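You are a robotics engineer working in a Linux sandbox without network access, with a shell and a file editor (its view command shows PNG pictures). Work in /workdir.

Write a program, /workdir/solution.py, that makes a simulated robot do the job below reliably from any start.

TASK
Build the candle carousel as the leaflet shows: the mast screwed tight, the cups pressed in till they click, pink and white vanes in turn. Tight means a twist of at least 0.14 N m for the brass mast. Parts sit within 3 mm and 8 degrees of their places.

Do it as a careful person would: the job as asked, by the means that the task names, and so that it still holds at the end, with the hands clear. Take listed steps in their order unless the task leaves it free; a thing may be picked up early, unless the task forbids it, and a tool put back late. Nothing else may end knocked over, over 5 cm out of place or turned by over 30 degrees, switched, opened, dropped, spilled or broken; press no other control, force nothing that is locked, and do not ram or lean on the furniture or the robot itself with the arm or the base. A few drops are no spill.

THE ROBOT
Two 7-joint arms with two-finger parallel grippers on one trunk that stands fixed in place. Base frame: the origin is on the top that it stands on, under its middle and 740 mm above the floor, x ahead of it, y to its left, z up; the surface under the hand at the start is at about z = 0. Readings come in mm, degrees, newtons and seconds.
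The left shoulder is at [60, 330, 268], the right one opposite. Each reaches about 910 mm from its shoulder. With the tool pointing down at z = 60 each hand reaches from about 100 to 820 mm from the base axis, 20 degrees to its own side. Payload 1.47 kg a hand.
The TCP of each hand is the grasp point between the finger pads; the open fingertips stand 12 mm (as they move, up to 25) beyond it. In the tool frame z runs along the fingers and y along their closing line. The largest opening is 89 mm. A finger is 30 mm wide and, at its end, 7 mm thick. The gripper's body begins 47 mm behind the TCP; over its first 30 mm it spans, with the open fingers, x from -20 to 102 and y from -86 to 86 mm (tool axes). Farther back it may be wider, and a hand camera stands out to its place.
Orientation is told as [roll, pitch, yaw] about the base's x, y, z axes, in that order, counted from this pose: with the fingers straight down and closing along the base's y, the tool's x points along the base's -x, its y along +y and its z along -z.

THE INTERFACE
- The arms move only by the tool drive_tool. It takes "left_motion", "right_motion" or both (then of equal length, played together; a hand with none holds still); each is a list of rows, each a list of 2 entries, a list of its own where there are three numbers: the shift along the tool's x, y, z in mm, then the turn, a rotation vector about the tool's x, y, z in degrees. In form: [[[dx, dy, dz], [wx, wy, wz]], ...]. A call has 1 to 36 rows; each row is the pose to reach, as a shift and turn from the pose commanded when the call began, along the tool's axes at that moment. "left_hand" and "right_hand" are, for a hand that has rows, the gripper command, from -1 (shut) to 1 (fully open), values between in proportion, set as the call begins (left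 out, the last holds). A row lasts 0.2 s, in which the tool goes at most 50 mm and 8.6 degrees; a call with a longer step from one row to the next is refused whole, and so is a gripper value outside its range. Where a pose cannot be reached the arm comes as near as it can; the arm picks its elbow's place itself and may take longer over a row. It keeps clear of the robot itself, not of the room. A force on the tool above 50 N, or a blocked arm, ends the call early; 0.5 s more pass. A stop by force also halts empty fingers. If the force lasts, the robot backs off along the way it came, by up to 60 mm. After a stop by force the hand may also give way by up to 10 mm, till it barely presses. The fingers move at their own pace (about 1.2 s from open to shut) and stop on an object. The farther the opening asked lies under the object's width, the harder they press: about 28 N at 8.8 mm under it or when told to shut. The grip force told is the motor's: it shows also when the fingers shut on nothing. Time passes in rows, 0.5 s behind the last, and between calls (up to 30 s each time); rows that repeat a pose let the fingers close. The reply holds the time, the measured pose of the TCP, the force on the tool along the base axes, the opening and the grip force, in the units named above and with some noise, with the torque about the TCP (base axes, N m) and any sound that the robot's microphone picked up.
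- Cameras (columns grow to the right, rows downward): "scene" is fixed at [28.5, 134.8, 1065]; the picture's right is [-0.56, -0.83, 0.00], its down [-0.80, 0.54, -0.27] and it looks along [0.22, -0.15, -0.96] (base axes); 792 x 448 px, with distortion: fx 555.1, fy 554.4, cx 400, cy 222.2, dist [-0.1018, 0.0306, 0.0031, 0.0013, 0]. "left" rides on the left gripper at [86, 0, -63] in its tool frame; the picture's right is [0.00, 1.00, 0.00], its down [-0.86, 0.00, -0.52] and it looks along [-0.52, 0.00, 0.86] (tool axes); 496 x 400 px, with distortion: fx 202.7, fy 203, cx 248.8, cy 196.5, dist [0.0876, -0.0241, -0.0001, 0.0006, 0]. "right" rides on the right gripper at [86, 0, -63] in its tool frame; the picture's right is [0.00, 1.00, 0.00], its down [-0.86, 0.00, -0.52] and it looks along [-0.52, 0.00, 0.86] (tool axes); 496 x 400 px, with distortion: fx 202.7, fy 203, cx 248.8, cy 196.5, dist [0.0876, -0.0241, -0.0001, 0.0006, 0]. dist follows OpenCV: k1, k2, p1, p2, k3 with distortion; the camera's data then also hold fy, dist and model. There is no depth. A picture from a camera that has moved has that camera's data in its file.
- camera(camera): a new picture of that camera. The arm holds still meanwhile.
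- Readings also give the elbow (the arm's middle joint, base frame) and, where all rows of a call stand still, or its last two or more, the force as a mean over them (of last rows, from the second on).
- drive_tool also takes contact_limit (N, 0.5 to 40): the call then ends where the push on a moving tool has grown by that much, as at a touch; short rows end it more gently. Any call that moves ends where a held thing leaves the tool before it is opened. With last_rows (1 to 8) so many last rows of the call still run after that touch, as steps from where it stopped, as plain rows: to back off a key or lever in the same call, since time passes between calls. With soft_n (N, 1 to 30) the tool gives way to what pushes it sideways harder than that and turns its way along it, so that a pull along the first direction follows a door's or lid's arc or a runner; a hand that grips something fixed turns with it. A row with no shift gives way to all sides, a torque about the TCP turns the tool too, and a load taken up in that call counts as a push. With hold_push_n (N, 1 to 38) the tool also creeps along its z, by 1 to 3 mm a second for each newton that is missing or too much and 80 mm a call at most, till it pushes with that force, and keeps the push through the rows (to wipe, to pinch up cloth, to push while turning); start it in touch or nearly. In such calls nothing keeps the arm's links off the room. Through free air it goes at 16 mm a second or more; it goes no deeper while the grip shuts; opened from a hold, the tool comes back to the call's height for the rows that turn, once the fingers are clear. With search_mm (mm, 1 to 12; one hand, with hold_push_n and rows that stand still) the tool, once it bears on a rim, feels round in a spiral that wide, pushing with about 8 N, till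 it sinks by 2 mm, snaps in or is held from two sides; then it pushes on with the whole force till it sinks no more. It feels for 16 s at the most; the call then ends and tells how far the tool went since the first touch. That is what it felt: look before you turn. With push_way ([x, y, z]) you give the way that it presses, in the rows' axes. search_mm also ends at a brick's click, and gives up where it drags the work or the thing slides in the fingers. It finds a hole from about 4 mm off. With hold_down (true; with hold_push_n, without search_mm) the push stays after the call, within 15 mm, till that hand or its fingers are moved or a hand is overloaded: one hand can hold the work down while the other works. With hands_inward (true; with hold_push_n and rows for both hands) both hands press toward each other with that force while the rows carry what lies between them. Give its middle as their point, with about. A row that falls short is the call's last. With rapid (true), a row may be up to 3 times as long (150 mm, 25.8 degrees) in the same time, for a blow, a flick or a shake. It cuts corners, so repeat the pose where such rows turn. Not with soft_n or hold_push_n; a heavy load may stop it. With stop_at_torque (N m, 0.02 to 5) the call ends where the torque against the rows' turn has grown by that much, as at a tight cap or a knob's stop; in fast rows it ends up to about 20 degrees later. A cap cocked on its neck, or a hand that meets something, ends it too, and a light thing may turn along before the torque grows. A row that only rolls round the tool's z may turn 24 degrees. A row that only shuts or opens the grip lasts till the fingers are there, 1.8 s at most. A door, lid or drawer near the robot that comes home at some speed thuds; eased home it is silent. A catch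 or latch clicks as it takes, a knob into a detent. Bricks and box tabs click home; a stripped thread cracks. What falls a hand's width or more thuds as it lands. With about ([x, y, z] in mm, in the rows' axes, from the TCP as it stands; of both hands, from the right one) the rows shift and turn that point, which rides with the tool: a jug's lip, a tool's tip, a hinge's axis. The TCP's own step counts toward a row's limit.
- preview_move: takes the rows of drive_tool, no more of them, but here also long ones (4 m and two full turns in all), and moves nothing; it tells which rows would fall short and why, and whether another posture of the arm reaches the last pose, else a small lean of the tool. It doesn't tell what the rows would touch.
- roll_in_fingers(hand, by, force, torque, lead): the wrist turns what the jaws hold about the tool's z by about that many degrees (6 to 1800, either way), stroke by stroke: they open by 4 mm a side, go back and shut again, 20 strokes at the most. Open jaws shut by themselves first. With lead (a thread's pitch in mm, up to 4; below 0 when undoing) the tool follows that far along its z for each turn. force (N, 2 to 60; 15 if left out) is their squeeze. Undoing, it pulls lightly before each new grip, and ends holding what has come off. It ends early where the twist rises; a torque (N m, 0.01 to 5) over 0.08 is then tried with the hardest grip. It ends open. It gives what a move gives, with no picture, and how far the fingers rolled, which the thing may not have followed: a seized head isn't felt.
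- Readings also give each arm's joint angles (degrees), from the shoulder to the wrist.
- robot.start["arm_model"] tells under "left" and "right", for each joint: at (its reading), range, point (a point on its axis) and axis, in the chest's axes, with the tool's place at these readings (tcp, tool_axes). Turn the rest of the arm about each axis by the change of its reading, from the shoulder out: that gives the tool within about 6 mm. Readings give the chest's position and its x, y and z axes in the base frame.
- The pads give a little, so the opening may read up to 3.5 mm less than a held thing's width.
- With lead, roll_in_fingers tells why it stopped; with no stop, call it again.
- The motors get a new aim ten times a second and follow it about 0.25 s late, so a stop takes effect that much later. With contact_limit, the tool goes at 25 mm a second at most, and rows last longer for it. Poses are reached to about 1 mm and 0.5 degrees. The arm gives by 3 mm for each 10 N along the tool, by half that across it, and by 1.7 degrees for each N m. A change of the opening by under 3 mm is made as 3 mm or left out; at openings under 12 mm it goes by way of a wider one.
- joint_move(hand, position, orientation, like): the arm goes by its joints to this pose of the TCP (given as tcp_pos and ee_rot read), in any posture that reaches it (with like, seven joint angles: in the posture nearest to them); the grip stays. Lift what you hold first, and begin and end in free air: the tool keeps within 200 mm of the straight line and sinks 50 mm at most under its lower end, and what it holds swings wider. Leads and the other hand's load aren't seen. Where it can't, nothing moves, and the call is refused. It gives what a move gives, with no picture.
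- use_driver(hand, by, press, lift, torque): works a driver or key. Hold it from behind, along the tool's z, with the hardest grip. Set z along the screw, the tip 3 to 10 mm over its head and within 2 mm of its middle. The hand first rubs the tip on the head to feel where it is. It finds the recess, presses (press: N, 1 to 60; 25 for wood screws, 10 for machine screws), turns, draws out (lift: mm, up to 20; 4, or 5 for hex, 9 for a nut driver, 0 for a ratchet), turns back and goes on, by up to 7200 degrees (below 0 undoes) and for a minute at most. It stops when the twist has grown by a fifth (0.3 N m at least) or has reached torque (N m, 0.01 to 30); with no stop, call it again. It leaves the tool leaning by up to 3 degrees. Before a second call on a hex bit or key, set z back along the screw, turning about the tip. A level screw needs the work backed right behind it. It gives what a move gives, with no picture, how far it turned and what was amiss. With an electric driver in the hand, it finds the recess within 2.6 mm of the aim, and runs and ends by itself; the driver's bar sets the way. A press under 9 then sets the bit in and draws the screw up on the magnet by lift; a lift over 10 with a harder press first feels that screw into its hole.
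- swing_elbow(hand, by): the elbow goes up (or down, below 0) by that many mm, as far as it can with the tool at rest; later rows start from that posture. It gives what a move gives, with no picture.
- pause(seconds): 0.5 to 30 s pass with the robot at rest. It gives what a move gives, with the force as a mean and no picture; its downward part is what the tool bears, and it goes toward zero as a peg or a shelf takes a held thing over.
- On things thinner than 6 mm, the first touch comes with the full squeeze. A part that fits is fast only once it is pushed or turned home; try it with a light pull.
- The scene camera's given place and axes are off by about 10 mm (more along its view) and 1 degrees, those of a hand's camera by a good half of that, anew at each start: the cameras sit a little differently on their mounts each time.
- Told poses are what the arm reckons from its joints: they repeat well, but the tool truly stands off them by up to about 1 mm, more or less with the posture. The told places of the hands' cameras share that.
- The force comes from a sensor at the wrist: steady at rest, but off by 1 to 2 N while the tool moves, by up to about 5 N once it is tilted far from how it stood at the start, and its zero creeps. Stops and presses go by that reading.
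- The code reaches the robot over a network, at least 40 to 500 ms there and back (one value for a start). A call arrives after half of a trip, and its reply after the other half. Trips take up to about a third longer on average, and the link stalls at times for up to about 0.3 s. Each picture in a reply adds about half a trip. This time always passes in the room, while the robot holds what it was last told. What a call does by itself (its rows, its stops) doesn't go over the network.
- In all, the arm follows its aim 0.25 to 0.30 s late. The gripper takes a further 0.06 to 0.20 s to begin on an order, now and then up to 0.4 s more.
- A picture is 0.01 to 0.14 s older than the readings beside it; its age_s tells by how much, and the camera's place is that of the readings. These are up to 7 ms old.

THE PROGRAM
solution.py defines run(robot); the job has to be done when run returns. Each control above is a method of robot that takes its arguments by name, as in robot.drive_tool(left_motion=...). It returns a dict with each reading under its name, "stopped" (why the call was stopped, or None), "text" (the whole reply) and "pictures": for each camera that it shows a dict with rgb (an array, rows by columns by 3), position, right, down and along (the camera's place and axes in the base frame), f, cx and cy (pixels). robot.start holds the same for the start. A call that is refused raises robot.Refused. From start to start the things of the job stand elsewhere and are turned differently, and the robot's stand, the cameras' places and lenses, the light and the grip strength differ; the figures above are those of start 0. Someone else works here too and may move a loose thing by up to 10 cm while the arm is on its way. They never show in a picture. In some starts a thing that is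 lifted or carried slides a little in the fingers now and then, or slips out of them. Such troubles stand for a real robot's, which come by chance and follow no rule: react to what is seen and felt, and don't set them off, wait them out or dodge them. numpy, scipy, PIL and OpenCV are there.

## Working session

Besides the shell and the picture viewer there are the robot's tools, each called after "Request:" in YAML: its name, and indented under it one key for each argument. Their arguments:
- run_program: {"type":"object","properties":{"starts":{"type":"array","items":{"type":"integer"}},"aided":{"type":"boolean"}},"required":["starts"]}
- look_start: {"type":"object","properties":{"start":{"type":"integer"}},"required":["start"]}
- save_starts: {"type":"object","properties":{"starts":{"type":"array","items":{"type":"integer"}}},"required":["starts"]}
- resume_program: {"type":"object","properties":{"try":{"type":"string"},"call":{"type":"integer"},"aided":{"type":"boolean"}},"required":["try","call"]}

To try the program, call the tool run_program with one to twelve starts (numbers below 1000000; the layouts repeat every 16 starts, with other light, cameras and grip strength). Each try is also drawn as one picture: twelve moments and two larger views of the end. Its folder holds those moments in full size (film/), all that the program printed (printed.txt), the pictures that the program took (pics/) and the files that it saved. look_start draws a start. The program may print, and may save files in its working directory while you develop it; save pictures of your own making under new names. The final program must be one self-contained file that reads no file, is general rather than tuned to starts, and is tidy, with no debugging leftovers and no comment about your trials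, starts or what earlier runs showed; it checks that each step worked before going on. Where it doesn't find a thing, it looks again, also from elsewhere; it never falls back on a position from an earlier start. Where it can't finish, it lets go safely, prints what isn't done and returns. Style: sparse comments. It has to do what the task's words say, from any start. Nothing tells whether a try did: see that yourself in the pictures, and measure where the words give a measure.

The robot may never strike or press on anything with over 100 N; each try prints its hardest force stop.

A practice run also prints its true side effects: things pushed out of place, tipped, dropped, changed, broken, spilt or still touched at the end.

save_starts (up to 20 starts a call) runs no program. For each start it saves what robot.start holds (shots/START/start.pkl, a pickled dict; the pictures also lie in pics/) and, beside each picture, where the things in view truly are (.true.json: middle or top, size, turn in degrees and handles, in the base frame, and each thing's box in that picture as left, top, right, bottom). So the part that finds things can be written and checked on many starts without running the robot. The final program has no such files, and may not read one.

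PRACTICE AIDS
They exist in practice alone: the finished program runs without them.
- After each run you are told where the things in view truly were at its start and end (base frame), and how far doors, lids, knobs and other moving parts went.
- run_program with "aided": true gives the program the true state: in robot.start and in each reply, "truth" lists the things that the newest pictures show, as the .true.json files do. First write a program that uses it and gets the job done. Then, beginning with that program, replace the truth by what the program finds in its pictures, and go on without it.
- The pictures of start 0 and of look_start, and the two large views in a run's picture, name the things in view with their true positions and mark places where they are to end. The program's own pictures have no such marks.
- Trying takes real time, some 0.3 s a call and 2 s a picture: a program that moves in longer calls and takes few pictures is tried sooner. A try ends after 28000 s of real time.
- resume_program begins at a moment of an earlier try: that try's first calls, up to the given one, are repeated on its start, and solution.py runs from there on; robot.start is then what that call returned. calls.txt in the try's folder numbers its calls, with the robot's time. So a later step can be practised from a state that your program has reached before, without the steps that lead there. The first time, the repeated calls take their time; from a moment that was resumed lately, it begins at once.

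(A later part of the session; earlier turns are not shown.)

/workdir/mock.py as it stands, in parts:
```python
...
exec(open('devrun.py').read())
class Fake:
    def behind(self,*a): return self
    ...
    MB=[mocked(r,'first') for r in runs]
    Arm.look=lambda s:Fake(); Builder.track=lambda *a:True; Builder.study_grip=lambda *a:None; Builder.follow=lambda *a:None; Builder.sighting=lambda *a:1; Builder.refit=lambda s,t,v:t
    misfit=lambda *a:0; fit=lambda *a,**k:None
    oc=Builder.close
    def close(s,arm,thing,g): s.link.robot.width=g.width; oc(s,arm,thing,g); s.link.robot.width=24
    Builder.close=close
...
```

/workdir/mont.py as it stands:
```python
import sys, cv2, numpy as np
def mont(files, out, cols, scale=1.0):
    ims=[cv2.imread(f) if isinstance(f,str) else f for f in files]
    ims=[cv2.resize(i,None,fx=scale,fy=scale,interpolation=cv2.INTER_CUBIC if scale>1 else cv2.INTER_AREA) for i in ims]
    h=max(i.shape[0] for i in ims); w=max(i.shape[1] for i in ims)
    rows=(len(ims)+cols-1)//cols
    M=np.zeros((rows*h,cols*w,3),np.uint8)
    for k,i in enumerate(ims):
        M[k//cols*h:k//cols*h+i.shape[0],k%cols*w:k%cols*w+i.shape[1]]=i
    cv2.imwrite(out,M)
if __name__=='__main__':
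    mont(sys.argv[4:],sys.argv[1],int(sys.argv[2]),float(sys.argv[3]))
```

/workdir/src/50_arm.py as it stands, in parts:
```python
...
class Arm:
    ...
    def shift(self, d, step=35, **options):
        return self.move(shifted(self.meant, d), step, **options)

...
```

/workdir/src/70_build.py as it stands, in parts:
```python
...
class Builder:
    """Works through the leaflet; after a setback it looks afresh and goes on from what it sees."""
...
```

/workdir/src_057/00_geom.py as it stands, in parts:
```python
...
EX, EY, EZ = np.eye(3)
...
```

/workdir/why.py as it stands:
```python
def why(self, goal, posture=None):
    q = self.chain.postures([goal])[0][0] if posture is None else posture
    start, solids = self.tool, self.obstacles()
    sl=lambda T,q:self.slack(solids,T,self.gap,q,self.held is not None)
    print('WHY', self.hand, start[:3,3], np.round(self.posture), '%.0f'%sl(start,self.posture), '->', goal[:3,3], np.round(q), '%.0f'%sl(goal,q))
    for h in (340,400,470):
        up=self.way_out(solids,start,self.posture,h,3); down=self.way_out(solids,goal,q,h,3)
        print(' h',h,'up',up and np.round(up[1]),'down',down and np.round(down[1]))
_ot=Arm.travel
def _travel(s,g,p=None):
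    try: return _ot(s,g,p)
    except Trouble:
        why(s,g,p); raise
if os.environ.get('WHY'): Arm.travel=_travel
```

```bash
cd /workdir && sed -n 60,80p mock.py; cat devrun.py
```

```text
            out.append('TROUBLE %s [%s]'%(e,'>'.join(f.name for f in traceback.extract_tb(e.__traceback__)[1:])))
        print(r[5:],'%.0fs sw%d'%(time.time()-t0,m.swings),' '.join(out),flush=True)


# ---------------------------------------------------------------- DEV
import pickle, time, traceback, os
np.set_printoptions(suppress=True, precision=1, linewidth=250)
class Spy:
    def __init__(self, robot):
        self.robot, self.start, self.Refused, self.log = robot, robot.start, robot.Refused, []
        self.f = open('trace.txt', 'w'); self.truth = None; self.n = CFG.get('call', 0); self.pics = 0
        self.drops = self.busy = 0; self.rng = np.random.default_rng(int(abs(sum(robot.start['right_tcp_pos'])) * 10) + int(robot.start['pictures']['left']['rgb'].sum()) % 1000 if 'left' in (robot.start.get('pictures') or {}) else 1)
    def note(self, *a):
        print(*a, file=self.f, flush=True)
    def __getattr__(self, name):
        fn = getattr(self.robot, name)
        def call(**kw):
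            try:
                r = fn(**kw)
            except self.Refused as e:
                self.note('#', self.n, name, 'REFUSED', e); raise
            self.n += 1
            lite = {k: v for k, v in r.items() if k not in ('text',)}
            if r.get('pictures'):
                lite['pictures'] = {h: {**p, 'rgb': None} for h, p in r['pictures'].items()}; self.pics += 1
            self.log.append((name, {k: v for k, v in kw.items() if not k.endswith('motion')}, lite))
            if name == 'camera':
                self.truth = r.get('truth'); self.note('#', self.n, 'cam', kw['camera'][0], self.pics - 1); return r
            h = [h for h in HANDS if h + '_motion' in kw or kw.get('hand') == h][0]
            opts = ' '.join('%s=%s' % (k[:7], round(v, 2)) for k, v in kw.items() if isinstance(v, (int, float)))
            extra = [l[:75] for l in r.get('text', '').split('\n') if l.strip() and not l.startswith(('left_', 'right_', 'chest', 'time_s', 'left joints', 'right joints', 'taken', 'stops so', 'hardest'))]
            self.note('#', self.n, h[0].upper(), name[:5], len(kw.get(h + '_motion', [])), opts, 't%.0f' % r['time_s'], np.array(r[h + '_tcp_pos']), np.round(r[h + '_ee_rot']).astype(int), 'F', np.array(r[h + '_wrist_force']), 'g', r[h + '_finger_gap'], *[e.replace('the force on the tool changed by', 'TOUCH')[:60] for e in extra])
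            arm = self.b.arms[HANDS.index(h)] if getattr(self, 'b', None) else None
            if arm and arm.held and not arm.partner.held and CFG.get('drops') and name in ('drive_tool', 'joint_move') and not r.get('stopped') \
                    and not any(k in kw for k in ('hold_push_n', h + '_hand')) and r[h + '_finger_gap'] > 1 and self.busy == 0 and self.drops < CFG.get('maxdrops', 6) \
                    and arm.held.kind.split()[-1] in CFG.get('dropkinds', 'mast deck cup candle hub vane') and self.rng.random() < CFG['drops']:
                self.drops += 1; self.busy = 1
                base = self.b.only('base'); at = (tcp_of(r, h) @ inv(arm.grip)); c = apply(at, arm.held.shape.centre)
                self.note('@@ DROP', arm.held.kind, 'at', c, 'r%.0f' % norm((c - base.centre)[:2]))
                self.drive_tool(**{h + '_motion': [STILL] * 3, h + '_hand': min(1, 2 * (r[h + '_finger_gap'] + 12) / OPEN - 1)})
                r = self.drive_tool(**{h + '_motion': [STILL] * 3, h + '_hand': -1}); self.busy = 0
            return r
        return call

def grasp_state(a):
    known = [g.T is a.grasp.T for g in grasps(a.held.kind)]
    return known.index(True) if True in known else {k: v for k, v in a.grasp.__dict__.items() if k != 'family'}

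def grasp_from(kind, s):
    if not isinstance(s, dict): return grasps(kind)[s]
    g = copy.copy(grasps(kind)[0]); g.__dict__.update(s); return g

def state_of(b):
    T = b.room.things
    return dict(things=[(t.kind, t.T, t.quality, T.index(t.host) if t.host else None, t.seat) for t in T], heights=b.room.tops[..., 0].copy(), mat=b.room.mat,
                arms=[(a.eye.fix, a.eye.cast, a.mount, a.parked, a.held and T.index(a.held), a.held and grasp_state(a), a.grip) for a in b.arms],
                surveys=b.surveys, rolled=b.rolled, stale=b.room.stale, tight=b.tight, now={k: v for k, v in b.link.now.items() if k not in ('pictures', 'text')})

def restore(b, S):
    T = b.room.things = [Thing(k[0], pose(k[1][:3, 3], Rotation.from_matrix(k[1][:3, :3]).as_matrix())) for k in S['things']]
    for t, k in zip(T, S['things']): t.quality, t.host, t.seat = k[2], None if k[3] is None else T[k[3]], k[4]
    b.room.tops = np.stack([cv2.dilate(S['heights'], disc(r)) for r in Room.SPREADS], -1); b.room.mat = S['mat']
    for a, k in zip(b.arms, S['arms']):
        a.eye.fix, a.eye.cast, a.mount, a.parked = k[:4]; a.body = hand_body(a.mount); a.cloud.cache_clear()
        if k[4]: a.held = T[k[4]]; a.grasp = grasp_from(a.held.kind, k[5]); a.grip = k[6]
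    b.surveys, b.room.stale, b.tight = S['surveys'], S['stale'], S['tight']; b.rolled = S.get('rolled', 0)

def describe(x):
    if isinstance(x, Thing): return '%s@%s t%.0f y%.0f q%.2f' % (x.kind, x.centre, angle_between(x.T[:3, 2], EZ), bearing(x.T[:3, 0]), x.quality)
    if isinstance(x, Arm): return x.hand
    if isinstance(x, Grasp): return 'grasp(w%g z%s y%s)' % (x.width, np.round(x.T[:3, 2], 1), np.round(x.T[:3, 1], 1))
    if isinstance(x, Choice): return 'choice(%.1f %s %s tilt%.0f q%s)' % (x.cost, describe(x.arm), describe(x.grasp), angle_between(x.tool[:3, 2], -EZ), np.round(x.posture).astype(int))
    if isinstance(x, (str, bool, np.bool_)): return str(x)
    return ''

def watch(spy):
    states = {}
    def near_truth(t):
        c = [u for u in spy.truth or [] if t.kind.split()[-1] in u['name'].split()[-1] and norm(np.array(u['centre']) - t.centre) < 25]
        if not c: return ''
        u = min(c, key=lambda u: norm(np.array(u['centre']) - t.centre))
        return 'TRUE %s t%d y%d' % (np.array(u['centre']) - t.centre, u['tilt'], u['yaw'])
    def wrap_method(cls, name):
        fn = getattr(cls, name)
        def inner(self, *a, **k):
            if name in ('step', 'put', 'pass_over') and cls is Builder:
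                states[spy.n] = state_of(self)
            if name == 'step':
                spy.note('==== step at call', spy.n, self.steps_left()[0][0], 'cpu %.0f' % time.process_time())
                if CFG.get('until') and self.steps_left()[0][0].endswith(CFG['until']): raise KeyboardInterrupt
                CFG['steps'] = CFG.get('steps', 999) - 1
                if CFG['steps'] < 0 or spy.n > CFG.get('cap', 1900): raise KeyboardInterrupt
            quiet = name in ('track', 'study_grip', 'best_pick', 'seated', 'step')
            if not quiet: spy.note('>>', name, *[describe(x) for x in a])
            g0 = a[0].grip if name == 'study_grip' else None
            try:
                r = fn(self, *a, **k)
            except Trouble as e:
                if not getattr(e, 'told', 0): spy.note('!! TROUBLE in', name, e); e.told = 1
                raise
            if name == 'track': spy.note('   ' + name, describe(a[0]), r, near_truth(a[0]))
            if name == 'study_grip':
                D = inv(a[0].grasp.T) @ a[0].grip
                spy.note('   grip', D[:3, 3], rotvec(D[:3, :3]), 'chg %.1f/%.1f' % apart(g0, a[0].grip), 'q%.2f' % support(a[0].held, [a[1]]), near_truth(a[0].held))
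            if name == 'best_pick': spy.note('   best_pick', describe(self.thing), describe(r) if r else None)
            if name == 'survey':
                spy.note('   found', ' '.join('%s:%.2f' % (t.kind[:4], t.quality) for t in self.room.things)); states[spy.n] = state_of(self)
                if CFG.get('survey_only'): raise KeyboardInterrupt
            return r
        setattr(cls, name, inner)
    for name in ('step', 'survey', 'track', 'study_grip', 'take', 'pass_over', 'put', 'reach_mast', 'twist', 'tighten', 'recover', 'lay_down', 'slide', 'run_down', 'review'):
        if hasattr(Builder, name): wrap_method(Builder, name)
    wrap_method(Plan, 'best_pick')
    trv, rdy = Arm.travel, Arm.ready
    def travel(self, goal, choice=None, again=True):
        sol = self.obstacles(); lad = self.held is not None
        s0, s1 = self.slack(sol, self.tool, self.gap, self.posture, lad), self.slack(sol, goal, self.gap, None, lad)
        if min(s0, s1) < 3:
            T = self.tool if s0 < s1 else goal
            who = min(sol, key=lambda o: self.slack([o], T, self.gap, self.posture if s0 < s1 else None, lad))
            spy.note('@@ TIGHT travel start %.1f end %.1f' % (s0, s1), getattr(who, 'kind', 'other'), 'laden' * lad, 'from', traceback.extract_stack()[-2].name)
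        return trv(self, goal, choice, again)
    def ready(self, gap):
        T, n = self.tool, spy.n; rdy(self, gap)
        if apart(T, self.tool)[0] > 5: spy.note('@@ READY rose', self.tool[:3, 3] - T[:3, 3], 'from', traceback.extract_stack()[-2].name)
    Arm.travel, Arm.ready = travel, ready
    ins, snk = Builder.insert, Builder.sink
    def insert(self, arm, host, seat):
        self._g = lambda: levelled(host.T @ seat); return ins(self, arm, host, seat)
    def sink(self, arm, level, feel):
        tip = arm.held.shape.low[2] * EZ; a = apply(inv(self._g()) @ arm.aim @ inv(arm.grip), tip)
        r = snk(self, arm, level, feel); off = inv(self._g()) @ arm.held.T
        spy.note('   sink', arm.held.kind, 'aim', a[:2], 'at', apply(off, tip) - tip, 'IN' if r else 'miss', 'cam', np.round((inv(self._g()) @ arm.tool)[:2, 0])); return r
    Builder.insert, Builder.sink = insert, sink
    global in_place
    plain = in_place
    def in_place(kind, off):
        if norm(off[:3, 3]) < 6: spy.note('   in_place', kind, off[:3, 3], rotvec(off[:3, :3]), plain(kind, off))
        return plain(kind, off)
    return states

def run(robot):
    spy = Spy(robot); states = watch(spy)
    if 'try' in CFG: spy.start = pickle.load(open('/workdir/runs/%s/log.pkl' % CFG['try'], 'rb'))['start']
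    b = spy.b = Builder(spy)
    b.link.now = robot.start
    for a in b.arms: a.aim = a.tool
    try:
        if 'try' in CFG:
            restore(b, pickle.load(open('/workdir/runs/%s/states.pkl' % CFG['try'], 'rb'))[CFG['call']])
            b.rise = lambda: None
        exec(open('/workdir/' + CFG['exp']).read(), {**globals(), 'b': b, 'spy': spy}) if 'exp' in CFG else b.build()
    except KeyboardInterrupt:
        pass
    except Exception:
        spy.note(traceback.format_exc()); print(traceback.format_exc()[-500:])
    finally:
        states['end'] = state_of(b)
        start = {**spy.start, 'pictures': {h: p for h, p in spy.start['pictures'].items() if h != 'scene'}}
        pickle.dump({'start': start, 'log': spy.log, 'first': CFG.get('call', 0)}, open('log.pkl', 'wb')); pickle.dump(states, open('states.pkl', 'wb'))
        print('calls', spy.n, 'pics', spy.pics, 'cpu %.0f' % time.process_time(), 'left', len(b.steps_left()))
```

```bash
cd /workdir && python - <<'E'
s=open('mock.py').read()
s=s.replace("    oc=Builder.close\n","    Builder.sink=lambda s,arm,level,feel:(arm.shift((level-arm.held.T[2,3])*EZ,10),True)[1]\n    oc=Builder.close\n")
open('mock.py','w').write(s)
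E
cat off.py; nproc; for d in runs/*; do [ -f $d/states.pkl ] && echo -n "$(basename $d) "; done | tr ' ' '\n' | tail -50 | tr '\n' ' '
(time timeout 560 python mock.py 058_start101,058_start104) 2>&1 | cut -c1-520 | tail -20
```

```text
import glob as _g
for _f in sorted(_g.glob('/workdir/src/*.py')): exec(compile(open(_f).read(),_f,'exec'))
import pickle,time,glob,sys,json
from mont import mont
np.set_printoptions(suppress=True,precision=2,linewidth=170)
def load(run, calls=None):
    """views by call number"""
    run=glob.glob('/workdir/runs/'+run+'*')[0]
    L=pickle.load(open(run+'/log.pkl','rb')); SS=pickle.load(open(run+'/states.pkl','rb')); now=L['start']; out={}
    eyes={h:Eye() for h in HANDS}
    for h,k in zip(HANDS,SS['end']['arms']): eyes[h].fix,eyes[h].cast=k[:2]
    files=iter([x for x in sorted(glob.glob(run+'/pics/*.png'),key=lambda x:int(x.split('/')[-1].split('_')[0])) if 'scene' not in x and '/000_' not in x])
    first=L.get('first',0)
    for k,(n,kw,r) in enumerate(L['log'],first+1):
        if 'left_tcp_pos' in r: now=r
        if n=='camera':
            h=kw['camera']; f=next(files)
            if calls is None or k in calls:
                v=View({**r['pictures'][h],'rgb':cv2.imread(f)[...,::-1]},eyes[h],tcp_of(now,h),now[h+'_finger_gap']); v.hand=h; v.now=now; v.call=k; v.truth=r.get('truth'); out[k]=v
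    return SS,out
def things_of(S):
    T=[Thing(k[0],k[1]) for k in S['things']]
    for t, k in zip(T, S['things']): t.quality, t.host, t.seat = k[2], None if k[3] is None else T[k[3]], k[4]
    return T
def overlay(v,things,zoom=1,crop=None,edges=True,gain=1.2):
    im=(255*(v.rgb[...,::-1]/255.)**(1/gain)).astype(np.uint8)
    o=np.zeros(2)
    if crop is not None:
        c=v.project(crop[0]); r=crop[1]; o=np.clip(np.round(c-r),0,v.size-2*r).astype(int); im=im[o[1]:o[1]+2*r,o[0]:o[0]+2*r]
    im=cv2.resize(im,None,fx=zoom,fy=zoom,interpolation=cv2.INTER_CUBIC)
    for t in things:
        p,n,c=outline(v,t.shape,t.T)
        if len(p)==0: continue
        for u in v.project(apply(t.T,p)):
            u=(u-o+.5)*zoom-.5
            if abs(u).max()<5000: cv2.circle(im,(int(round(u[0])),int(round(u[1]))),0 if zoom<3 else 1,(255,0,0),-1)
    return im
def wire(v,pieces,T,im,col=(0,0,255)):
    for p in pieces:
        c,_=cv2.findContours(v.draw([p],T),cv2.RETR_LIST,cv2.CHAIN_APPROX_NONE); cv2.drawContours(im,c,-1,col,1)
    return im
PAL=dict(mat=(0,90,0),white=(255,255,255),pink=(255,100,255),red=(0,0,255),brass=(0,220,255),wood=(90,160,220),walnut=(30,50,110),green=(0,255,0))
def classes(v):
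    im=np.zeros(v.rgb.shape,np.uint8)+60
    for k,c in PAL.items(): im[v.score(k)>127]=c
    im[v.blind>0]=(120,0,0); return im
2
039_start6 040_start0 041_start2 042_start10 042_start11 042_start8 042_start9 043_start11 043_start15 043_start2 043_start4 044_start8 045_start12 045_start13 045_start14 045_start15 046_start14 047_start11 048_start13 048_start29 049_start16 049_start17 049_start28 049_start45 050_start45 051_start45 052_start18 052_start19 052_start20 052_start21 053_start22 053_start23 053_start33 053_start61 054_start34 054_start35 054_start36 054_start37 055_start38 055_start39 055_start40 055_start41 055_start42 055_start43 058_start101 058_start104 058_start108 058_start109 058_start110 058_start112   File "/workdir/mock.py", line 54, in pu
    opu(s,a,c)
    ~~~^^^^^^^
  File "/workdir/src/70_build.py", line 341, in put
    self.check(arm, thing)
    ~~~~~~~~~~^^^^^^^^^^^^
  File "/workdir/src/70_build.py", line 421, in check
    if self.presence(thing, views) > need:
       ~~~~~~~~~~~~~^^^^^^^^^^^^^^
  File "/workdir/src/70_build.py", line 106, in presence
    votes = [evidence(thing, [view], self.room.things) for view in views] + [0]
             ~~~~~~~~^^^^^^^^^^^^^^^^^^^^^^^^^^^^^^^^^
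  File "/workdir/src/35_find.py", line 135, in evidence
    uv = view.project(apply(thing.T, pts))
         ^^^^^^^^^^^^
AttributeError: 'Fake' object has no attribute 'project'

real	0m4.874s
user	0m4.943s
sys	0m0.076s
```

```bash
cd /workdir && sed -i 's/Builder.sighting=lambda \*a:1;/Builder.sighting=lambda *a:1; Builder.presence=lambda *a:1;/' mock.py && (timeout 570 python mock.py 058_start101,058_start104,058_start108,058_start109 > m1.txt 2>&1 & timeout 570 python mock.py 058_start110,058_start112,055_start38,055_start39 > m2.txt 2>&1; wait); cut -c1-520 m1.txt m2.txt
```

```text
Traceback (most recent call last):
  File "/workdir/mock.py", line 59, in <module>
    while b.steps_left(): b.steps_left()[0][1]()
                          ~~~~~~~~~~~~~~~~~~~~^^
  File "/workdir/src/70_build.py", line 559, in mount
    arm = self.pass_over(arm, plan, second)
  File "/workdir/mock.py", line 49, in po
    def po(s,g,p,sec): out[-1]+='>%g'%sec.width; return op(s,g,p,sec)
                                                        ~~^^^^^^^^^^^
  File "/workdir/src/70_build.py", line 317, in pass_over
    self.study_grip(taker, view, -view.camera[:3, 1])
                                  ^^^^^^^^^^^
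AttributeError: 'Fake' object has no attribute 'camera'
Traceback (most recent call last):
  File "/workdir/mock.py", line 59, in <module>
    while b.steps_left(): b.steps_left()[0][1]()
                          ~~~~~~~~~~~~~~~~~~~~^^
  File "/workdir/src/70_build.py", line 559, in mount
    arm = self.pass_over(arm, plan, second)
  File "/workdir/mock.py", line 49, in po
    def po(s,g,p,sec): out[-1]+='>%g'%sec.width; return op(s,g,p,sec)
                                                        ~~^^^^^^^^^^^
  File "/workdir/src/70_build.py", line 317, in pass_over
    self.study_grip(taker, view, -view.camera[:3, 1])
                                  ^^^^^^^^^^^
AttributeError: 'Fake' object has no attribute 'camera'
```

```bash
cd /workdir && sed -i 's/^class Fake:/class Fake:\n    camera=np.eye(4)/' mock.py && (timeout 570 python mock.py 058_start101,058_start104,058_start108,058_start109 > m1.txt 2>&1 & timeout 570 python mock.py 058_start110,058_start112,055_start38,055_start39 > m2.txt 2>&1; wait); cut -c1-520 m1.txt m2.txt
```

```text
058_start101 131s sw111 mas:L8/t0/c1 dec:L57.4/t41/c3 cup:L19.4/t0/c4 cup:L19.4/t0/c3 cup:L19.4/t25/c8 cup:L19.4/t25/c11 can:R13/t0/c0 can:R13/t0/c0 can:L13/t0/c1 can:L13/t0/c1 hub:R16/t0/c2 whi:R12/t20/c12>12(hub) pin:R12/t2/c12>12(hub) whi:R2/t51/c15>12(hub) pin:L12/t1/c4(hub) whi:R12/t1/c15>12(hub) pin:L2/t54/c16>12(hub)
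058_start104 183s sw115 mas:L8/t0/c1 dec:L57.4/t41/c3 cup:R19.4/t0/c6 cup:L19.4/t25/c9 cup:L19.4/t25/c9 cup:L19.4/t0/c7 can:L13/t0/c1 can:L13/t0/c1 can:L13/t0/c1 can:L13/t0/c1 hub:L16/t0/c1 pin:L2/t31/c9>12(hub) whi:L2/t32/c9>12(hub) pin:R2/t31/c12>12(hub) whi:L2/t47/c14>12(hub) pin:L12/t10/c13>12(hub) whi:L12/t1/c14>12(hub)
058_start108 149s sw123 mas:L8/t0/c1 dec:L57.4/t41/c8 cup:L19.4/t0/c3 cup:R19.4/t0/c3 cup:L19.4/t0/c4 cup:L19.4/t25/c9 can:R13/t0/c0 can:R13/t0/c0 can:R13/t0/c0 can:L13/t0/c1 hub:R16/t0/c5 whi:L12/t9/c10>12(hub) pin:R2/t36/c9>12(hub) whi:R2/t15/c12>12(hub) pin:R2/t32/c12>12(hub) whi:R12/t1/c14>12(hub) pin:L2/t40/c14>12(hub)
058_start109 45s sw34 mas:L8/t0/c1 dec:L57.4/t41/c3 cup:R19.4/t0/c6 cup:L19.4/t25/c9 cup:L19.4/t36/c38 TROUBLE the cup has to be taken afresh [mount]
058_start110 144s sw146 mas:R8/t0/c1 dec:L57.4/t41/c3 cup:R19.4/t0/c3 cup:R19.4/t0/c3 cup:R19.4/t0/c6 cup:L19.4/t25/c9 can:R13/t0/c0 can:R13/t0/c0 can:R13/t0/c1 can:L13/t0/c1 hub:R16/t0/c2 whi:R12/t2/c2(hub) pin:R2/t32/c9>12(hub) whi:R12/t6/c24>12(hub) pin:R12/t8/c14>12(hub) whi:R12/t10/c11>12(hub) pin:R12/t3/c22>2>12(hub)
058_start112 182s sw135 mas:L8/t0/c1 dec:L57.4/t41/c4 cup:L19.4/t0/c4 cup:R19.4/t0/c6 cup:L19.4/t25/c10 cup:L19.4/t25/c11 can:R13/t0/c3 can:R13/t0/c3 can:L13/t0/c3 can:L13/t0/c2 hub:R16/t0/c2 pin:R12/t16/c24>2>12(hub) whi:R2/t47/c13>12(hub) pin:L12/t2/c4(hub) whi:R12/t1/c14>12(hub) pin:L2/t32/c13>12(hub) whi:R12/t16/c17>12(hub)
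055_start38 184s sw141 mas:L8/t0/c1 dec:L57.4/t41/c3 cup:L19.4/t0/c4 cup:L19.4/t0/c4 cup:L19.4/t0/c9 cup:L19.4/t48/c16 can:R13/t0/c0 can:R13/t0/c0 can:L13/t0/c1 can:L13/t0/c1 hub:R16/t25/c7 pin:L12/t2/c12>12(hub) whi:R12/t2/c19>2>12(hub) pin:R2/t31/c13>12(hub) whi:R12/t14/c15>12(hub) pin:R12/t20/c14>12(hub) whi:R12/t13/c14>12(hub)
```

```bash
cd /workdir && grep -n "best_pick\|TROUBLE\|==== step" runs/058_start109/trace.txt | cut -c1-220 | head -50; cat src/60_plan.py | sed -n 120,330p
```

```text
3:==== step at call 2 mount a mast cpu 1
57:   best_pick mast@[396.  286.1  92. ] t0 y-4 q0.81 choice(0.6 left grasp(w8 z[-0. -0. -1.] y[0.9 0.5 0. ]) tilt0 q[  7 -17   0 151   0  46 123])
65:   best_pick mast@[396.  285.6  92. ] t0 y-4 q0.84 choice(0.6 left grasp(w8 z[-0. -0. -1.] y[0.9 0.5 0. ]) tilt0 q[  8 -17   0 151   0  46 124])
129:==== step at call 108 tighten the mast cpu 33
152:==== step at call 125 mount a deck cpu 34
153:   best_pick deck@[402.  373.8  28.7] t0 y23 q0.61 choice(2.9 left grasp(w57.4 z[-0.6 -0.2 -0.8] y[ 0.3 -1.  -0. ]) tilt41 q[-17  26   1 118  14  75  13])
160:   best_pick deck@[401.4 373.3  28.1] t0 y22 q0.70 choice(3.2 left grasp(w57.4 z[-0.6 -0.2 -0.8] y[ 0.3 -1.  -0. ]) tilt41 q[-17  26   1 118  14  75  13])
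204:==== step at call 163 mount a cup cpu 40
205:   best_pick cup@[101.4 131.1  13.2] t0 y-24 q0.60 choice(6.2 right grasp(w19.4 z[-0. -0. -1.] y[-1.   0.3  0. ]) tilt0 q[  78   17    7  130   -4   33 -143])
221:   best_pick cup@[100.4 133.3  13.6] t0 y-24 q0.78 choice(6.3 right grasp(w19.4 z[-0. -0. -1.] y[-1.   0.3  0. ]) tilt0 q[  78   18    6  130   -4   33 -143])
272:==== step at call 217 mount a cup cpu 48
273:   best_pick cup@[113.8 190.5  13.3] t0 y-1 q0.65 choice(8.5 left grasp(w19.4 z[-0.1  0.4 -0.9] y[-1.  -0.3  0. ]) tilt25 q[ 71 -19   0 170  -2  54  -3])
289:   best_pick cup@[112.6 191.1  13. ] t0 y-1 q0.71 choice(8.5 left grasp(w19.4 z[-0.1  0.4 -0.9] y[-1.  -0.3  0. ]) tilt25 q[ 72 -19   0 170  -2  54  -3])
330:==== step at call 262 mount a cup cpu 61
331:   best_pick cup@[ 45.3 405.5  12.6] t0 y-18 q0.58 choice(37.7 left grasp(w19.4 z[ 0.2 -0.6 -0.8] y[ 1.   0.3 -0. ]) tilt36 q[-92 -15   0 172  -3  59  -2])
344:   best_pick cup@[ 44.5 404.9  13.2] t0 y-18 q0.74 choice(38.0 left grasp(w19.4 z[ 0.2 -0.6 -0.8] y[ 1.   0.3 -0. ]) tilt36 q[-92 -15   0 172  -3  59  -2])
371:!! TROUBLE in step the cup has to be taken afresh
373:==== step at call 294 mount a cup cpu 71
437:   best_pick cup@[409.   85.9  13.8] t0 y12 q0.73 choice(3.8 left grasp(w19.4 z[-0. -0. -1.] y[-0.7 -0.7  0. ]) tilt0 q[ 35  12   0 138   0  30   2])
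446:   best_pick cup@[408.9  85.2  13.6] t0 y12 q0.84 choice(3.8 left grasp(w19.4 z[-0. -0. -1.] y[-0.7 -0.7  0. ]) tilt0 q[ 35  12   0 138   0  30   2])
484:==== step at call 379 mount a cup cpu 109
485:   best_pick cup@[228.  532.4  13.2] t0 y-26 q0.69 choice(4.6 left grasp(w19.4 z[-0. -0. -1.] y[-0.5  0.9  0. ]) tilt0 q[-50 -15   0 170   0  25 134])
495:   best_pick cup@[227.9 532.8  13.7] t0 y-26 q0.76 choice(4.6 left grasp(w19.4 z[-0. -0. -1.] y[-0.5  0.9  0. ]) tilt0 q[-50 -15   0 170   0  25 134])
542:==== step at call 424 mount a candle cpu 122
543:   best_pick candle@[287.7 290.7  43. ] t0 y-4 q0.69 choice(1.3 left grasp(w13 z[-0. -0. -1.] y[0.9 0.5 0. ]) tilt0 q[ 10 -33   0 175   0  37 126])
550:   best_pick candle@[287.7 290.5  43. ] t0 y-4 q0.59 choice(1.3 left grasp(w13 z[-0. -0. -1.] y[0.9 0.5 0. ]) tilt0 q[ 10 -33   0 175   0  37 126])
599:==== step at call 467 mount a candle cpu 129
600:   best_pick candle@[292.6 330.2  43. ] t0 y-1 q0.70 choice(1.3 left grasp(w13 z[-0. -0. -1.] y[0.7 0.7 0. ]) tilt0 q[  0 -32   0 175   0  37 134])
612:   best_pick candle@[293.1 330.5  43. ] t0 y-1 q0.61 choice(1.3 left grasp(w13 z[-0. -0. -1.] y[0.7 0.7 0. ]) tilt0 q[  0 -32   0 175   0  37 134])
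670:==== step at call 523 mount a candle cpu 136
671:   best_pick candle@[297.7 369.8  43. ] t0 y-3 q0.69 choice(1.5 left grasp(w13 z[-0. -0. -1.] y[0.7 0.7 0. ]) tilt0 q[ -9 -30   0 174   0  36 123])
678:   best_pick candle@[298.6 370.   43. ] t0 y-3 q0.62 choice(1.5 left grasp(w13 z[-0. -0. -1.] y[0.7 0.7 0. ]) tilt0 q[ -9 -29   0 173   0  36 123])
726:==== step at call 565 mount a candle cpu 142
727:   best_pick candle@[303.5 409.   43. ] t0 y-13 q0.71 choice(1.5 left grasp(w13 z[-0. -0. -1.] y[0.3 1.  0. ]) tilt0 q[-18 -25   0 171   0  35 134])
736:   best_pick candle@[303.7 409.6  43. ] t0 y-13 q0.68 choice(1.5 left grasp(w13 z[-0. -0. -1.] y[0.3 1.  0. ]) tilt0 q[-18 -25   0 171   0  35 134])
786:==== step at call 611 mount a hub cpu 147
787:   best_pick hub@[ 196.7 -154.7   45. ] t0 y17 q0.88 choice(2.3 right grasp(w16 z[-0. -0. -1.] y[-0.9  0.5  0. ]) tilt0 q[ 39 -40  18 176  16  44 144])
800:   best_pick hub@[ 197.3 -153.    46.5] t0 y17 q0.89 choice(2.1 right grasp(w16 z[-0. -0. -1.] y[1.  0.3 0. ]) tilt0 q[ 52 -38   0 176   0  43 -70])
841:==== step at call 651 mount a pink vane cpu 155
842:   best_pick white vane@[248.7 -35.7  25.3] t90 y101 q0.71 choice(8.9 left grasp(w2 z[0.  0.9 0.5] y[ 0.  -0.5  0.9]) tilt31 q[ 50  19   1 125  24  62 -42])
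857:   best_pick white vane@[249.2 -36.   26.8] t89 y100 q0.84 choice(9.0 right grasp(w2 z[-0.3  0.8  0.5] y[-0.  -0.5  0.9]) tilt31 q[ 50  17   1 126  13  65 114])
940:==== step at call 732 mount a pink vane cpu 168
941:   best_pick pink vane@[420.  -14.1  25.2] t32 y10 q0.90 choice(16.0 right grasp(w12 z[-0. -0. -1.] y[0. 1. 0.]) tilt32 q[  54   33   -1  100  -17   76 -131])
953:   best_pick pink vane@[419.9 -13.9  25.1] t34 y10 q0.84 choice(16.5 right grasp(w12 z[-0. -0. -1.] y[ 0. -1.  0.]) tilt34 q[ 54  34  -1  98 -17  77  49])
996:==== step at call 773 mount a pink vane cpu 173
997:   best_pick white vane@[ 405.1 -149.1   25. ] t88 y1 q0.81 choice(11.8 right grasp(w2 z[-0.3  0.8  0.5] y[ 0.   0.5 -0.9]) tilt32 q[ 11  14   1 135  45  47 -32])
1004:   best_pick white vane@[ 404.4 -149.5   26.3] t89 y-1 q0.80 choice(11.7 right grasp(w2 z[-0.3  0.8  0.5] y[ 0.   0.5 -0.9]) tilt31 q[ 13  10   1 140  51  41 -36])
1086:==== step at call 842 mount a pink vane cpu 198
1087:   best_pick pink vane@[105.4 -19.2   8.6] t73 y165 q0.82 choice(13.7 right grasp(w12 z[ 0.   1.  -0.3] y[-1. -0.  0.]) tilt2 q[ 76  -1   0 159   4  21  -3])
1101:   best_pick pink vane@[105.1 -17.8   9. ] t73 y165 q0.86 choice(13.7 right grasp(w12 z[ 0.   1.  -0.3] y[-1. -0.  0.]) tilt2 q[ 76  -1   0 159   5  21  -4])
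        closing = rot(EX, roll) @ EY
        R = frame(rot(closing, lean) @ np.cross(closing, EX), closing)
        local = (pts - apply(BLADE, along * EX)) @ R
        local, family = local[np.abs(local[:, 0]) < 15], None
        low, high = local.min(0), local.max(0)
        for short, side in itertools.product((0, 2.5, 5, 9), (1, -1)):
            tips = high[2] - short
            sides = [local[np.abs(local[:, 1] - y) < 2, 2].min() for y in (low[1], high[1])]
            if tips > min(sides) + 1 and tips > max(sides) - 0.3 * (max(sides) - min(sides)):
                point = apply(BLADE, along * EX) + R @ [0, (low[1] + high[1]) / 2, tips]
                cost = 10 + max(max(sides) + 2 - tips, 0)
                found.append(Grasp(point, side * closing, R[:, 2], high[1] - low[1], cost, family=family).rough(2))
                family = found[-1].family
    return found


def pinches(thing):
    """Rough grasps that only serve to carry a thing out of a tight place."""
    if thing.kind == "cup":
        return rim_pinches() + low_pinches(thing, (12, 20), 9.4)
    if thing.kind == "candle":
        return low_pinches(thing, (6, 13, 22, 44, 52, 59), 13)
    return vane_pinches() if thing.kind in VANES else []


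@functools.lru_cache(maxsize=None)
def grasps(kind):
    return sorted(vane_grasps() if kind in VANES else round_grasps(kind), key=lambda g: g.cost)


# How far a part goes in past the rim, how much of that may be left when it first meets its seat, its play, the push that
# slides it over a chamfer, the push that seats it, and how far the fingers open to leave it.
Fitting = collections.namedtuple("Fitting", "entry left play coax push release")
FITTINGS = {
    "mast": Fitting(11, 7.4, 1.0, 6, 0, 8),
    "deck": Fitting(130, 10, 2.0, 5, 3, 10),
    "cup": Fitting(9.1, 5.4, 0.9, 10, 26, 9),
    "candle": Fitting(13.5, 6.7, 1.3, 6, 6, 9),
    "hub": Fitting(24, 10, 2.0, 5, 3, 12),
    **dict.fromkeys(VANES, Fitting(13.5, 6.5, 1.8, 4, 2, 4.5)),
}


class Plan:
    """Ways to get one thing from where it lies into one of these poses."""

    def __init__(self, arms, thing, goals):
        self.arms, self.thing, self.goals = arms, thing, goals
        self.grasps = grasps(thing.kind)
        self.best_put = functools.lru_cache(maxsize=None)(lambda arm, g: self.put(arm, g.T, g.width))
        self.suits = functools.lru_cache(maxsize=None)(self.hands_fit)

    def drags(self):
        """Shifts along the ground after which no mounted part hangs over the thing."""
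        def lifts(d):
            return all(clearance(mounted, pts + d + h * EZ, 5).min() > -0.5 for h in range(14, 75, 6))
        mounted = [t for t in self.arms[0].room.things if t.host]
        pts = apply(self.thing.T, self.thing.shape.points)
        return [] if lifts(0) else list(filter(lifts, self.slides(self.thing.centre)))

    def picks(self, arm, among):
        """Ways to take the thing; the goal of each is the drag that comes before the lift."""
        def leaves(d):
            lift = [shifted(T, d + h * EZ) for h in (0, 20, 45, 70)]
            return arm.least_slack(others, lift + [shifted(T, d / 2)], grasp.width) > -1
        solids, others, choices = arm.scenery(), arm.scenery([self.thing]), []
        for grasp in among:
            T = self.thing.T @ grasp.T
            tilt = angle_between(T[:3, 2], -EZ)
            drags = sorted(self.drags, key=lambda d: np.dot(unit(d), T[:3, 2]))[:4] or [0 * EZ]
            for drag in itertools.islice(filter(leaves, drags), int(tilt < 66)):
                for way in (grasp, grasp.narrowed()):
                    slack = arm.least_slack(solids, [backed(T, d) for d in (0, 14, 32, 60)], way.opening)
                    if slack > -1:
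                        cost = way.cost + (tilt / 30) ** 2 + max(5 - slack, 0) * 0.6 + 6 * (slack < 0)
                        choices.append(Choice(cost, T, way, drag))
                    if slack > 0:
                        break
        exits = (lambda T: backed(T, 60), lambda T: shifted(backed(T, 60), 80 * EZ))
        return list(itertools.islice(arm.reachable(choices, others, *exits), 40))

    def put(self, arm, grip, width, need=-0.5):
        """The best way to put the thing in its place when it is held so."""
        fitting, choices = FITTINGS[self.thing.kind], []
        solids = arm.scenery([self.thing])
        waiting = [t for t in arm.room.loose(*VANES) if t is not self.thing and self.thing.kind in VANES]
        for goal in self.goals:
            T = goal @ grip
            way = [T, backed(T, 20), backed(T, 50)] + [shifted(T, h * EZ) for h in np.arange(20, fitting.entry + 45, 25)]
            slack = arm.least_slack(solids, way, width + fitting.release)
            if slack > need:
                shade = sum(4 * ramp(norm((apply(goal, 45 * EX) - t.centre)[:2]), 130, 50) for t in waiting)
                choices.append(Choice(max(6 - slack, 0) * 0.4 + shade, T, goal=goal))
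        exits = (lambda T: backed(T, 60), lambda T: shifted(T, (fitting.entry + 60) * EZ))
        return next(arm.reachable(choices, solids, *exits), None)

    def hands_fit(self, giver, first, second):
        """Whether the other hand can come in for the second grasp, and the giver leave the first."""
        taker = giver.partner
        for out, back in ((0, 0), (0, 25), (25, 0), (0, 60), (60, 0), (0, 110), (110, 0)):
            solids = giver.hand_solids(backed(first.T, out), first.opening if out else first.width)
            pts, need = taker.cloud(round(second.width if out else second.opening))
            if (clearance(solids, apply(backed(second.T, back), pts), 12) < 1.6 * need + 1).any():
                return False
        return True

    def onward(self, arm, grasp, twice=True):
        """The cost of going on from this grasp, and the other hand's grasp if the thing has to be passed."""
        put = grasp.final and self.best_put(arm, grasp.family)
        if put:
            return put.cost, None
        for final in (True, False) if twice and self.thing.kind in VANES else (True,):
            usable = arm.partner if final else arm
            if any(self.best_put(usable, g.family) for g in self.grasps if g.final):
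                for second in self.grasps:
                    useful = second.final == final and (not final or self.best_put(usable, second.family))
                    if useful and self.suits(arm, grasp, second):
                        cost = self.onward(arm.partner, second, False)[0]
                        if cost < math.inf:
                            return cost + 6 + second.cost, second
        return math.inf, None

    def best_pick(self, shun=()):
        best = Choice(math.inf, None)
        for among in ([g for g in self.grasps if g.cost < 4], [g for g in self.grasps if g.cost >= 4]):
            picks = [c for arm in self.arms for c in self.picks(arm, among)] if best.cost > 9 else []
            for pick in sorted(picks, key=lambda c: c.cost):
                cost = pick.cost + 5 * shun.count((pick.arm, pick.grasp.family))
                exits = (backed(pick.tool, 60), shifted(pick.tool, pick.goal + 70 * EZ))
                promising = cost + 6 * (not pick.grasp.final) < best.cost - 1
                if promising and all(pick.arm.can_leave(T, pick.posture) for T in exits):
                    cost += min(self.onward(pick.arm, pick.grasp)[0], 30)
                    best = min(best, pick._replace(cost=cost), key=lambda c: c.cost)
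        return best if best.arm else None

    def best_pinch(self, shun=()):
        picks = [c for arm in self.arms for c in self.picks(arm, pinches(self.thing))]
        picks.sort(key=lambda c: c.cost + 5 * shun.count((c.arm, c.grasp.family)))
        return next((c for c in picks if c.arm.can_leave(backed(c.tool, 60), c.posture)), None)

    def slides(self, spot):
        """Shifts that take the thing along the table, the one that leaves most room around that spot first."""
        room, others = self.arms[0].room, self.arms[0].obstacles([self.thing], [arm.column for arm in self.arms])
        pts = apply(self.thing.T, self.thing.shape.points) + 2 * EZ
        profile = ((14, -5), (28, -5), (40, 15), (60, 70), (100, 110), (35, 190), (75, 190))
        funnel = spot + np.concatenate([ring(r, z) for r, z in profile])
        least = min(room.clearance(others, pts, 5).min(), 1) - 1.5
        shifts = [size * heading(a) for size in (30, 55) for a in range(0, 360, 20)]
        shifts = [d for d in shifts if all(room.clearance(others, pts + s * d, 5).min() > least for s in np.arange(1, 9) / 8)]
        return sorted(shifts, key=lambda d: ramp(room.clearance(others, funnel + d, 5), 4, 0).sum())

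    def best_slide(self, tried=()):
        """Where the shut fingertips touch down, behind the thing or else on it; the goal is their stroke."""
        thing, hand = self.thing, self.arms[0]
        body = apply(thing.T, thing.shape.pieces[0].vertices if thing.kind in VANES else thing.shape.points)
        spot = np.append(body.mean(0)[:2], body[:, 2].max())
        edges = [(0, x) for x in (0, -10, 10)] + [(s * pitch, s * 15) for pitch in (20, 40, 58) for s in (1, -1)]
        poses = [pose(spot, tool_down(yaw, pitch)) @ pose([-x, 0, -finger_tip(0)])
                 for pitch, x in edges for yaw in range(0, 360, 24)]
        shifts = [d for d in self.slides(spot) if all(angle_between(d, stroke) > 25 for stroke in tried)][:12]
        for behind, shift in itertools.product((True, False), shifts):
            leads = [-back * unit(shift) + (level - spot[2]) * EZ for level in (0, TRAY_TOP, BASE_TOP) if level < spot[2] - 5
                     for back in (19, 26, 34, 44, 56, 78)] if behind else [0 * EZ]
            strokes = []
            for T in poses:
                free = (d for d in leads
                        if hand.least_slack([thing], [backed(shifted(T, d + 3 * EZ), k) for k in (0, 15)], 0) > behind)
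                strokes += [(shifted(T, d), shift - d * [0.6, 0.6, 0]) for d in itertools.islice(free, 1)]
            choice = self.best_stroke(strokes)
            if choice:
                return choice
        return None

    def best_stroke(self, strokes):
        choices = []
        for arm in self.arms:
            others, found = arm.scenery([self.thing]), []
            for T, stroke in strokes:
                way = [shifted(T, s * stroke + 2.5 * EZ) for s in np.linspace(0, 1, 6)]
                slack = arm.least_slack(others, way + [backed(way[k], d) for k in (0, -1) for d in (25, 60)], 0)
                if slack > 0 and arm.slack(others + [self.thing], shifted(T, -4 * EZ), 0) < -2:
                    cost = (angle_between(T[:3, 2], -EZ) / 25) ** 2 + norm(stroke) / 15 - 2 * min(slack, 1.4)
                    found.append(Choice(cost, T, goal=stroke))
            choices += itertools.islice(arm.reachable(found, others, lambda T: backed(T, 80)), 6)
        choices.sort(key=lambda c: c.cost)
        return next((c for c in choices if c.arm.can_leave(backed(c.tool, 60), c.posture)), None)

    def meeting(self, giver, second):
        """Where both hands can meet in the air: the giver's choice, and the taker's at a distance."""
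        taker, ways = giver.partner, (giver.grip[:3, 2], second.T[:3, 2])
        between = frame(ways[0] - ways[1], ways[0] + ways[1] + 0.01 * giver.grip[:3, 0])
        poses = [pose(place, frame(heading(yaw - 90 * giver.side), -EZ) @ rot(EZ, roll) @ between.T)
                 for place in ([430, 0, 400], [370, 70, 440], [370, -70, 440])
                 for yaw in (0, -30, 30) for roll in (0, -35, 35, -70, 70)]
        found = []
        for arm, grip in ((giver, giver.grip), (taker, second.T)):
            solids = arm.obstacles([self.thing], [])
            choices = [Choice(0, T @ grip, goal=k) for k, T in enumerate(poses)]
            found.append({c.goal: c for c in reversed(list(arm.reachable(choices, solids, lambda T: backed(T, 110))))})
        for k in sorted(found[0].keys() & found[1].keys(), key=lambda k: found[0][k].cost + found[1][k].cost):
            give, take = found[0][k], found[1][k]
            around = giver.obstacles([self.thing], taker.solids(take.tool, second.opening, take.posture))
            roomy = taker.slack(taker.obstacles([self.thing], []), take.tool, OPEN) > 10
            if roomy and giver.slack(around, give.tool, giver.gap, give.posture) > 0:
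                return give, take
        raise Trouble("the hands find no place to meet")
```

```bash
cd /workdir && ls runs/056_start101; head -5 runs/056_start101/calls.txt; grep -il "leant" runs/05[5-8]*/*.txt; cat runs/056_start101/printed.txt; grep -i leant runs/058*/trace.txt | cut -c1-250
```

```text
calls.txt
film
film.png
pics
printed.txt
solution.py
1 1.7 s drive_tool
2 3.1 s drive_tool
3 4.5 s drive_tool
4 6.4 s joint_move
5 8.1 s joint_move
runs/058_start101/trace.txt
Setback: the left arm fell short.
Setback: the white vane has to be taken afresh.
The carousel is built.
runs/058_start101/trace.txt:# 594 L drive 7 contact=4 t1271 [ 350.4 -117.1   51.7] [ 2 20 76] F [-0.4 -0.5  0.1] g 22.8 the left forearm leant on something, up to 45 N
runs/058_start101/trace.txt:# 595 L drive 8 contact=8 t1274 [ 346.6 -102.    67.5] [ 3 19 76] F [-0.3 -0.8  0. ] g 22.8 the left forearm leant on something, up to 45 N
```

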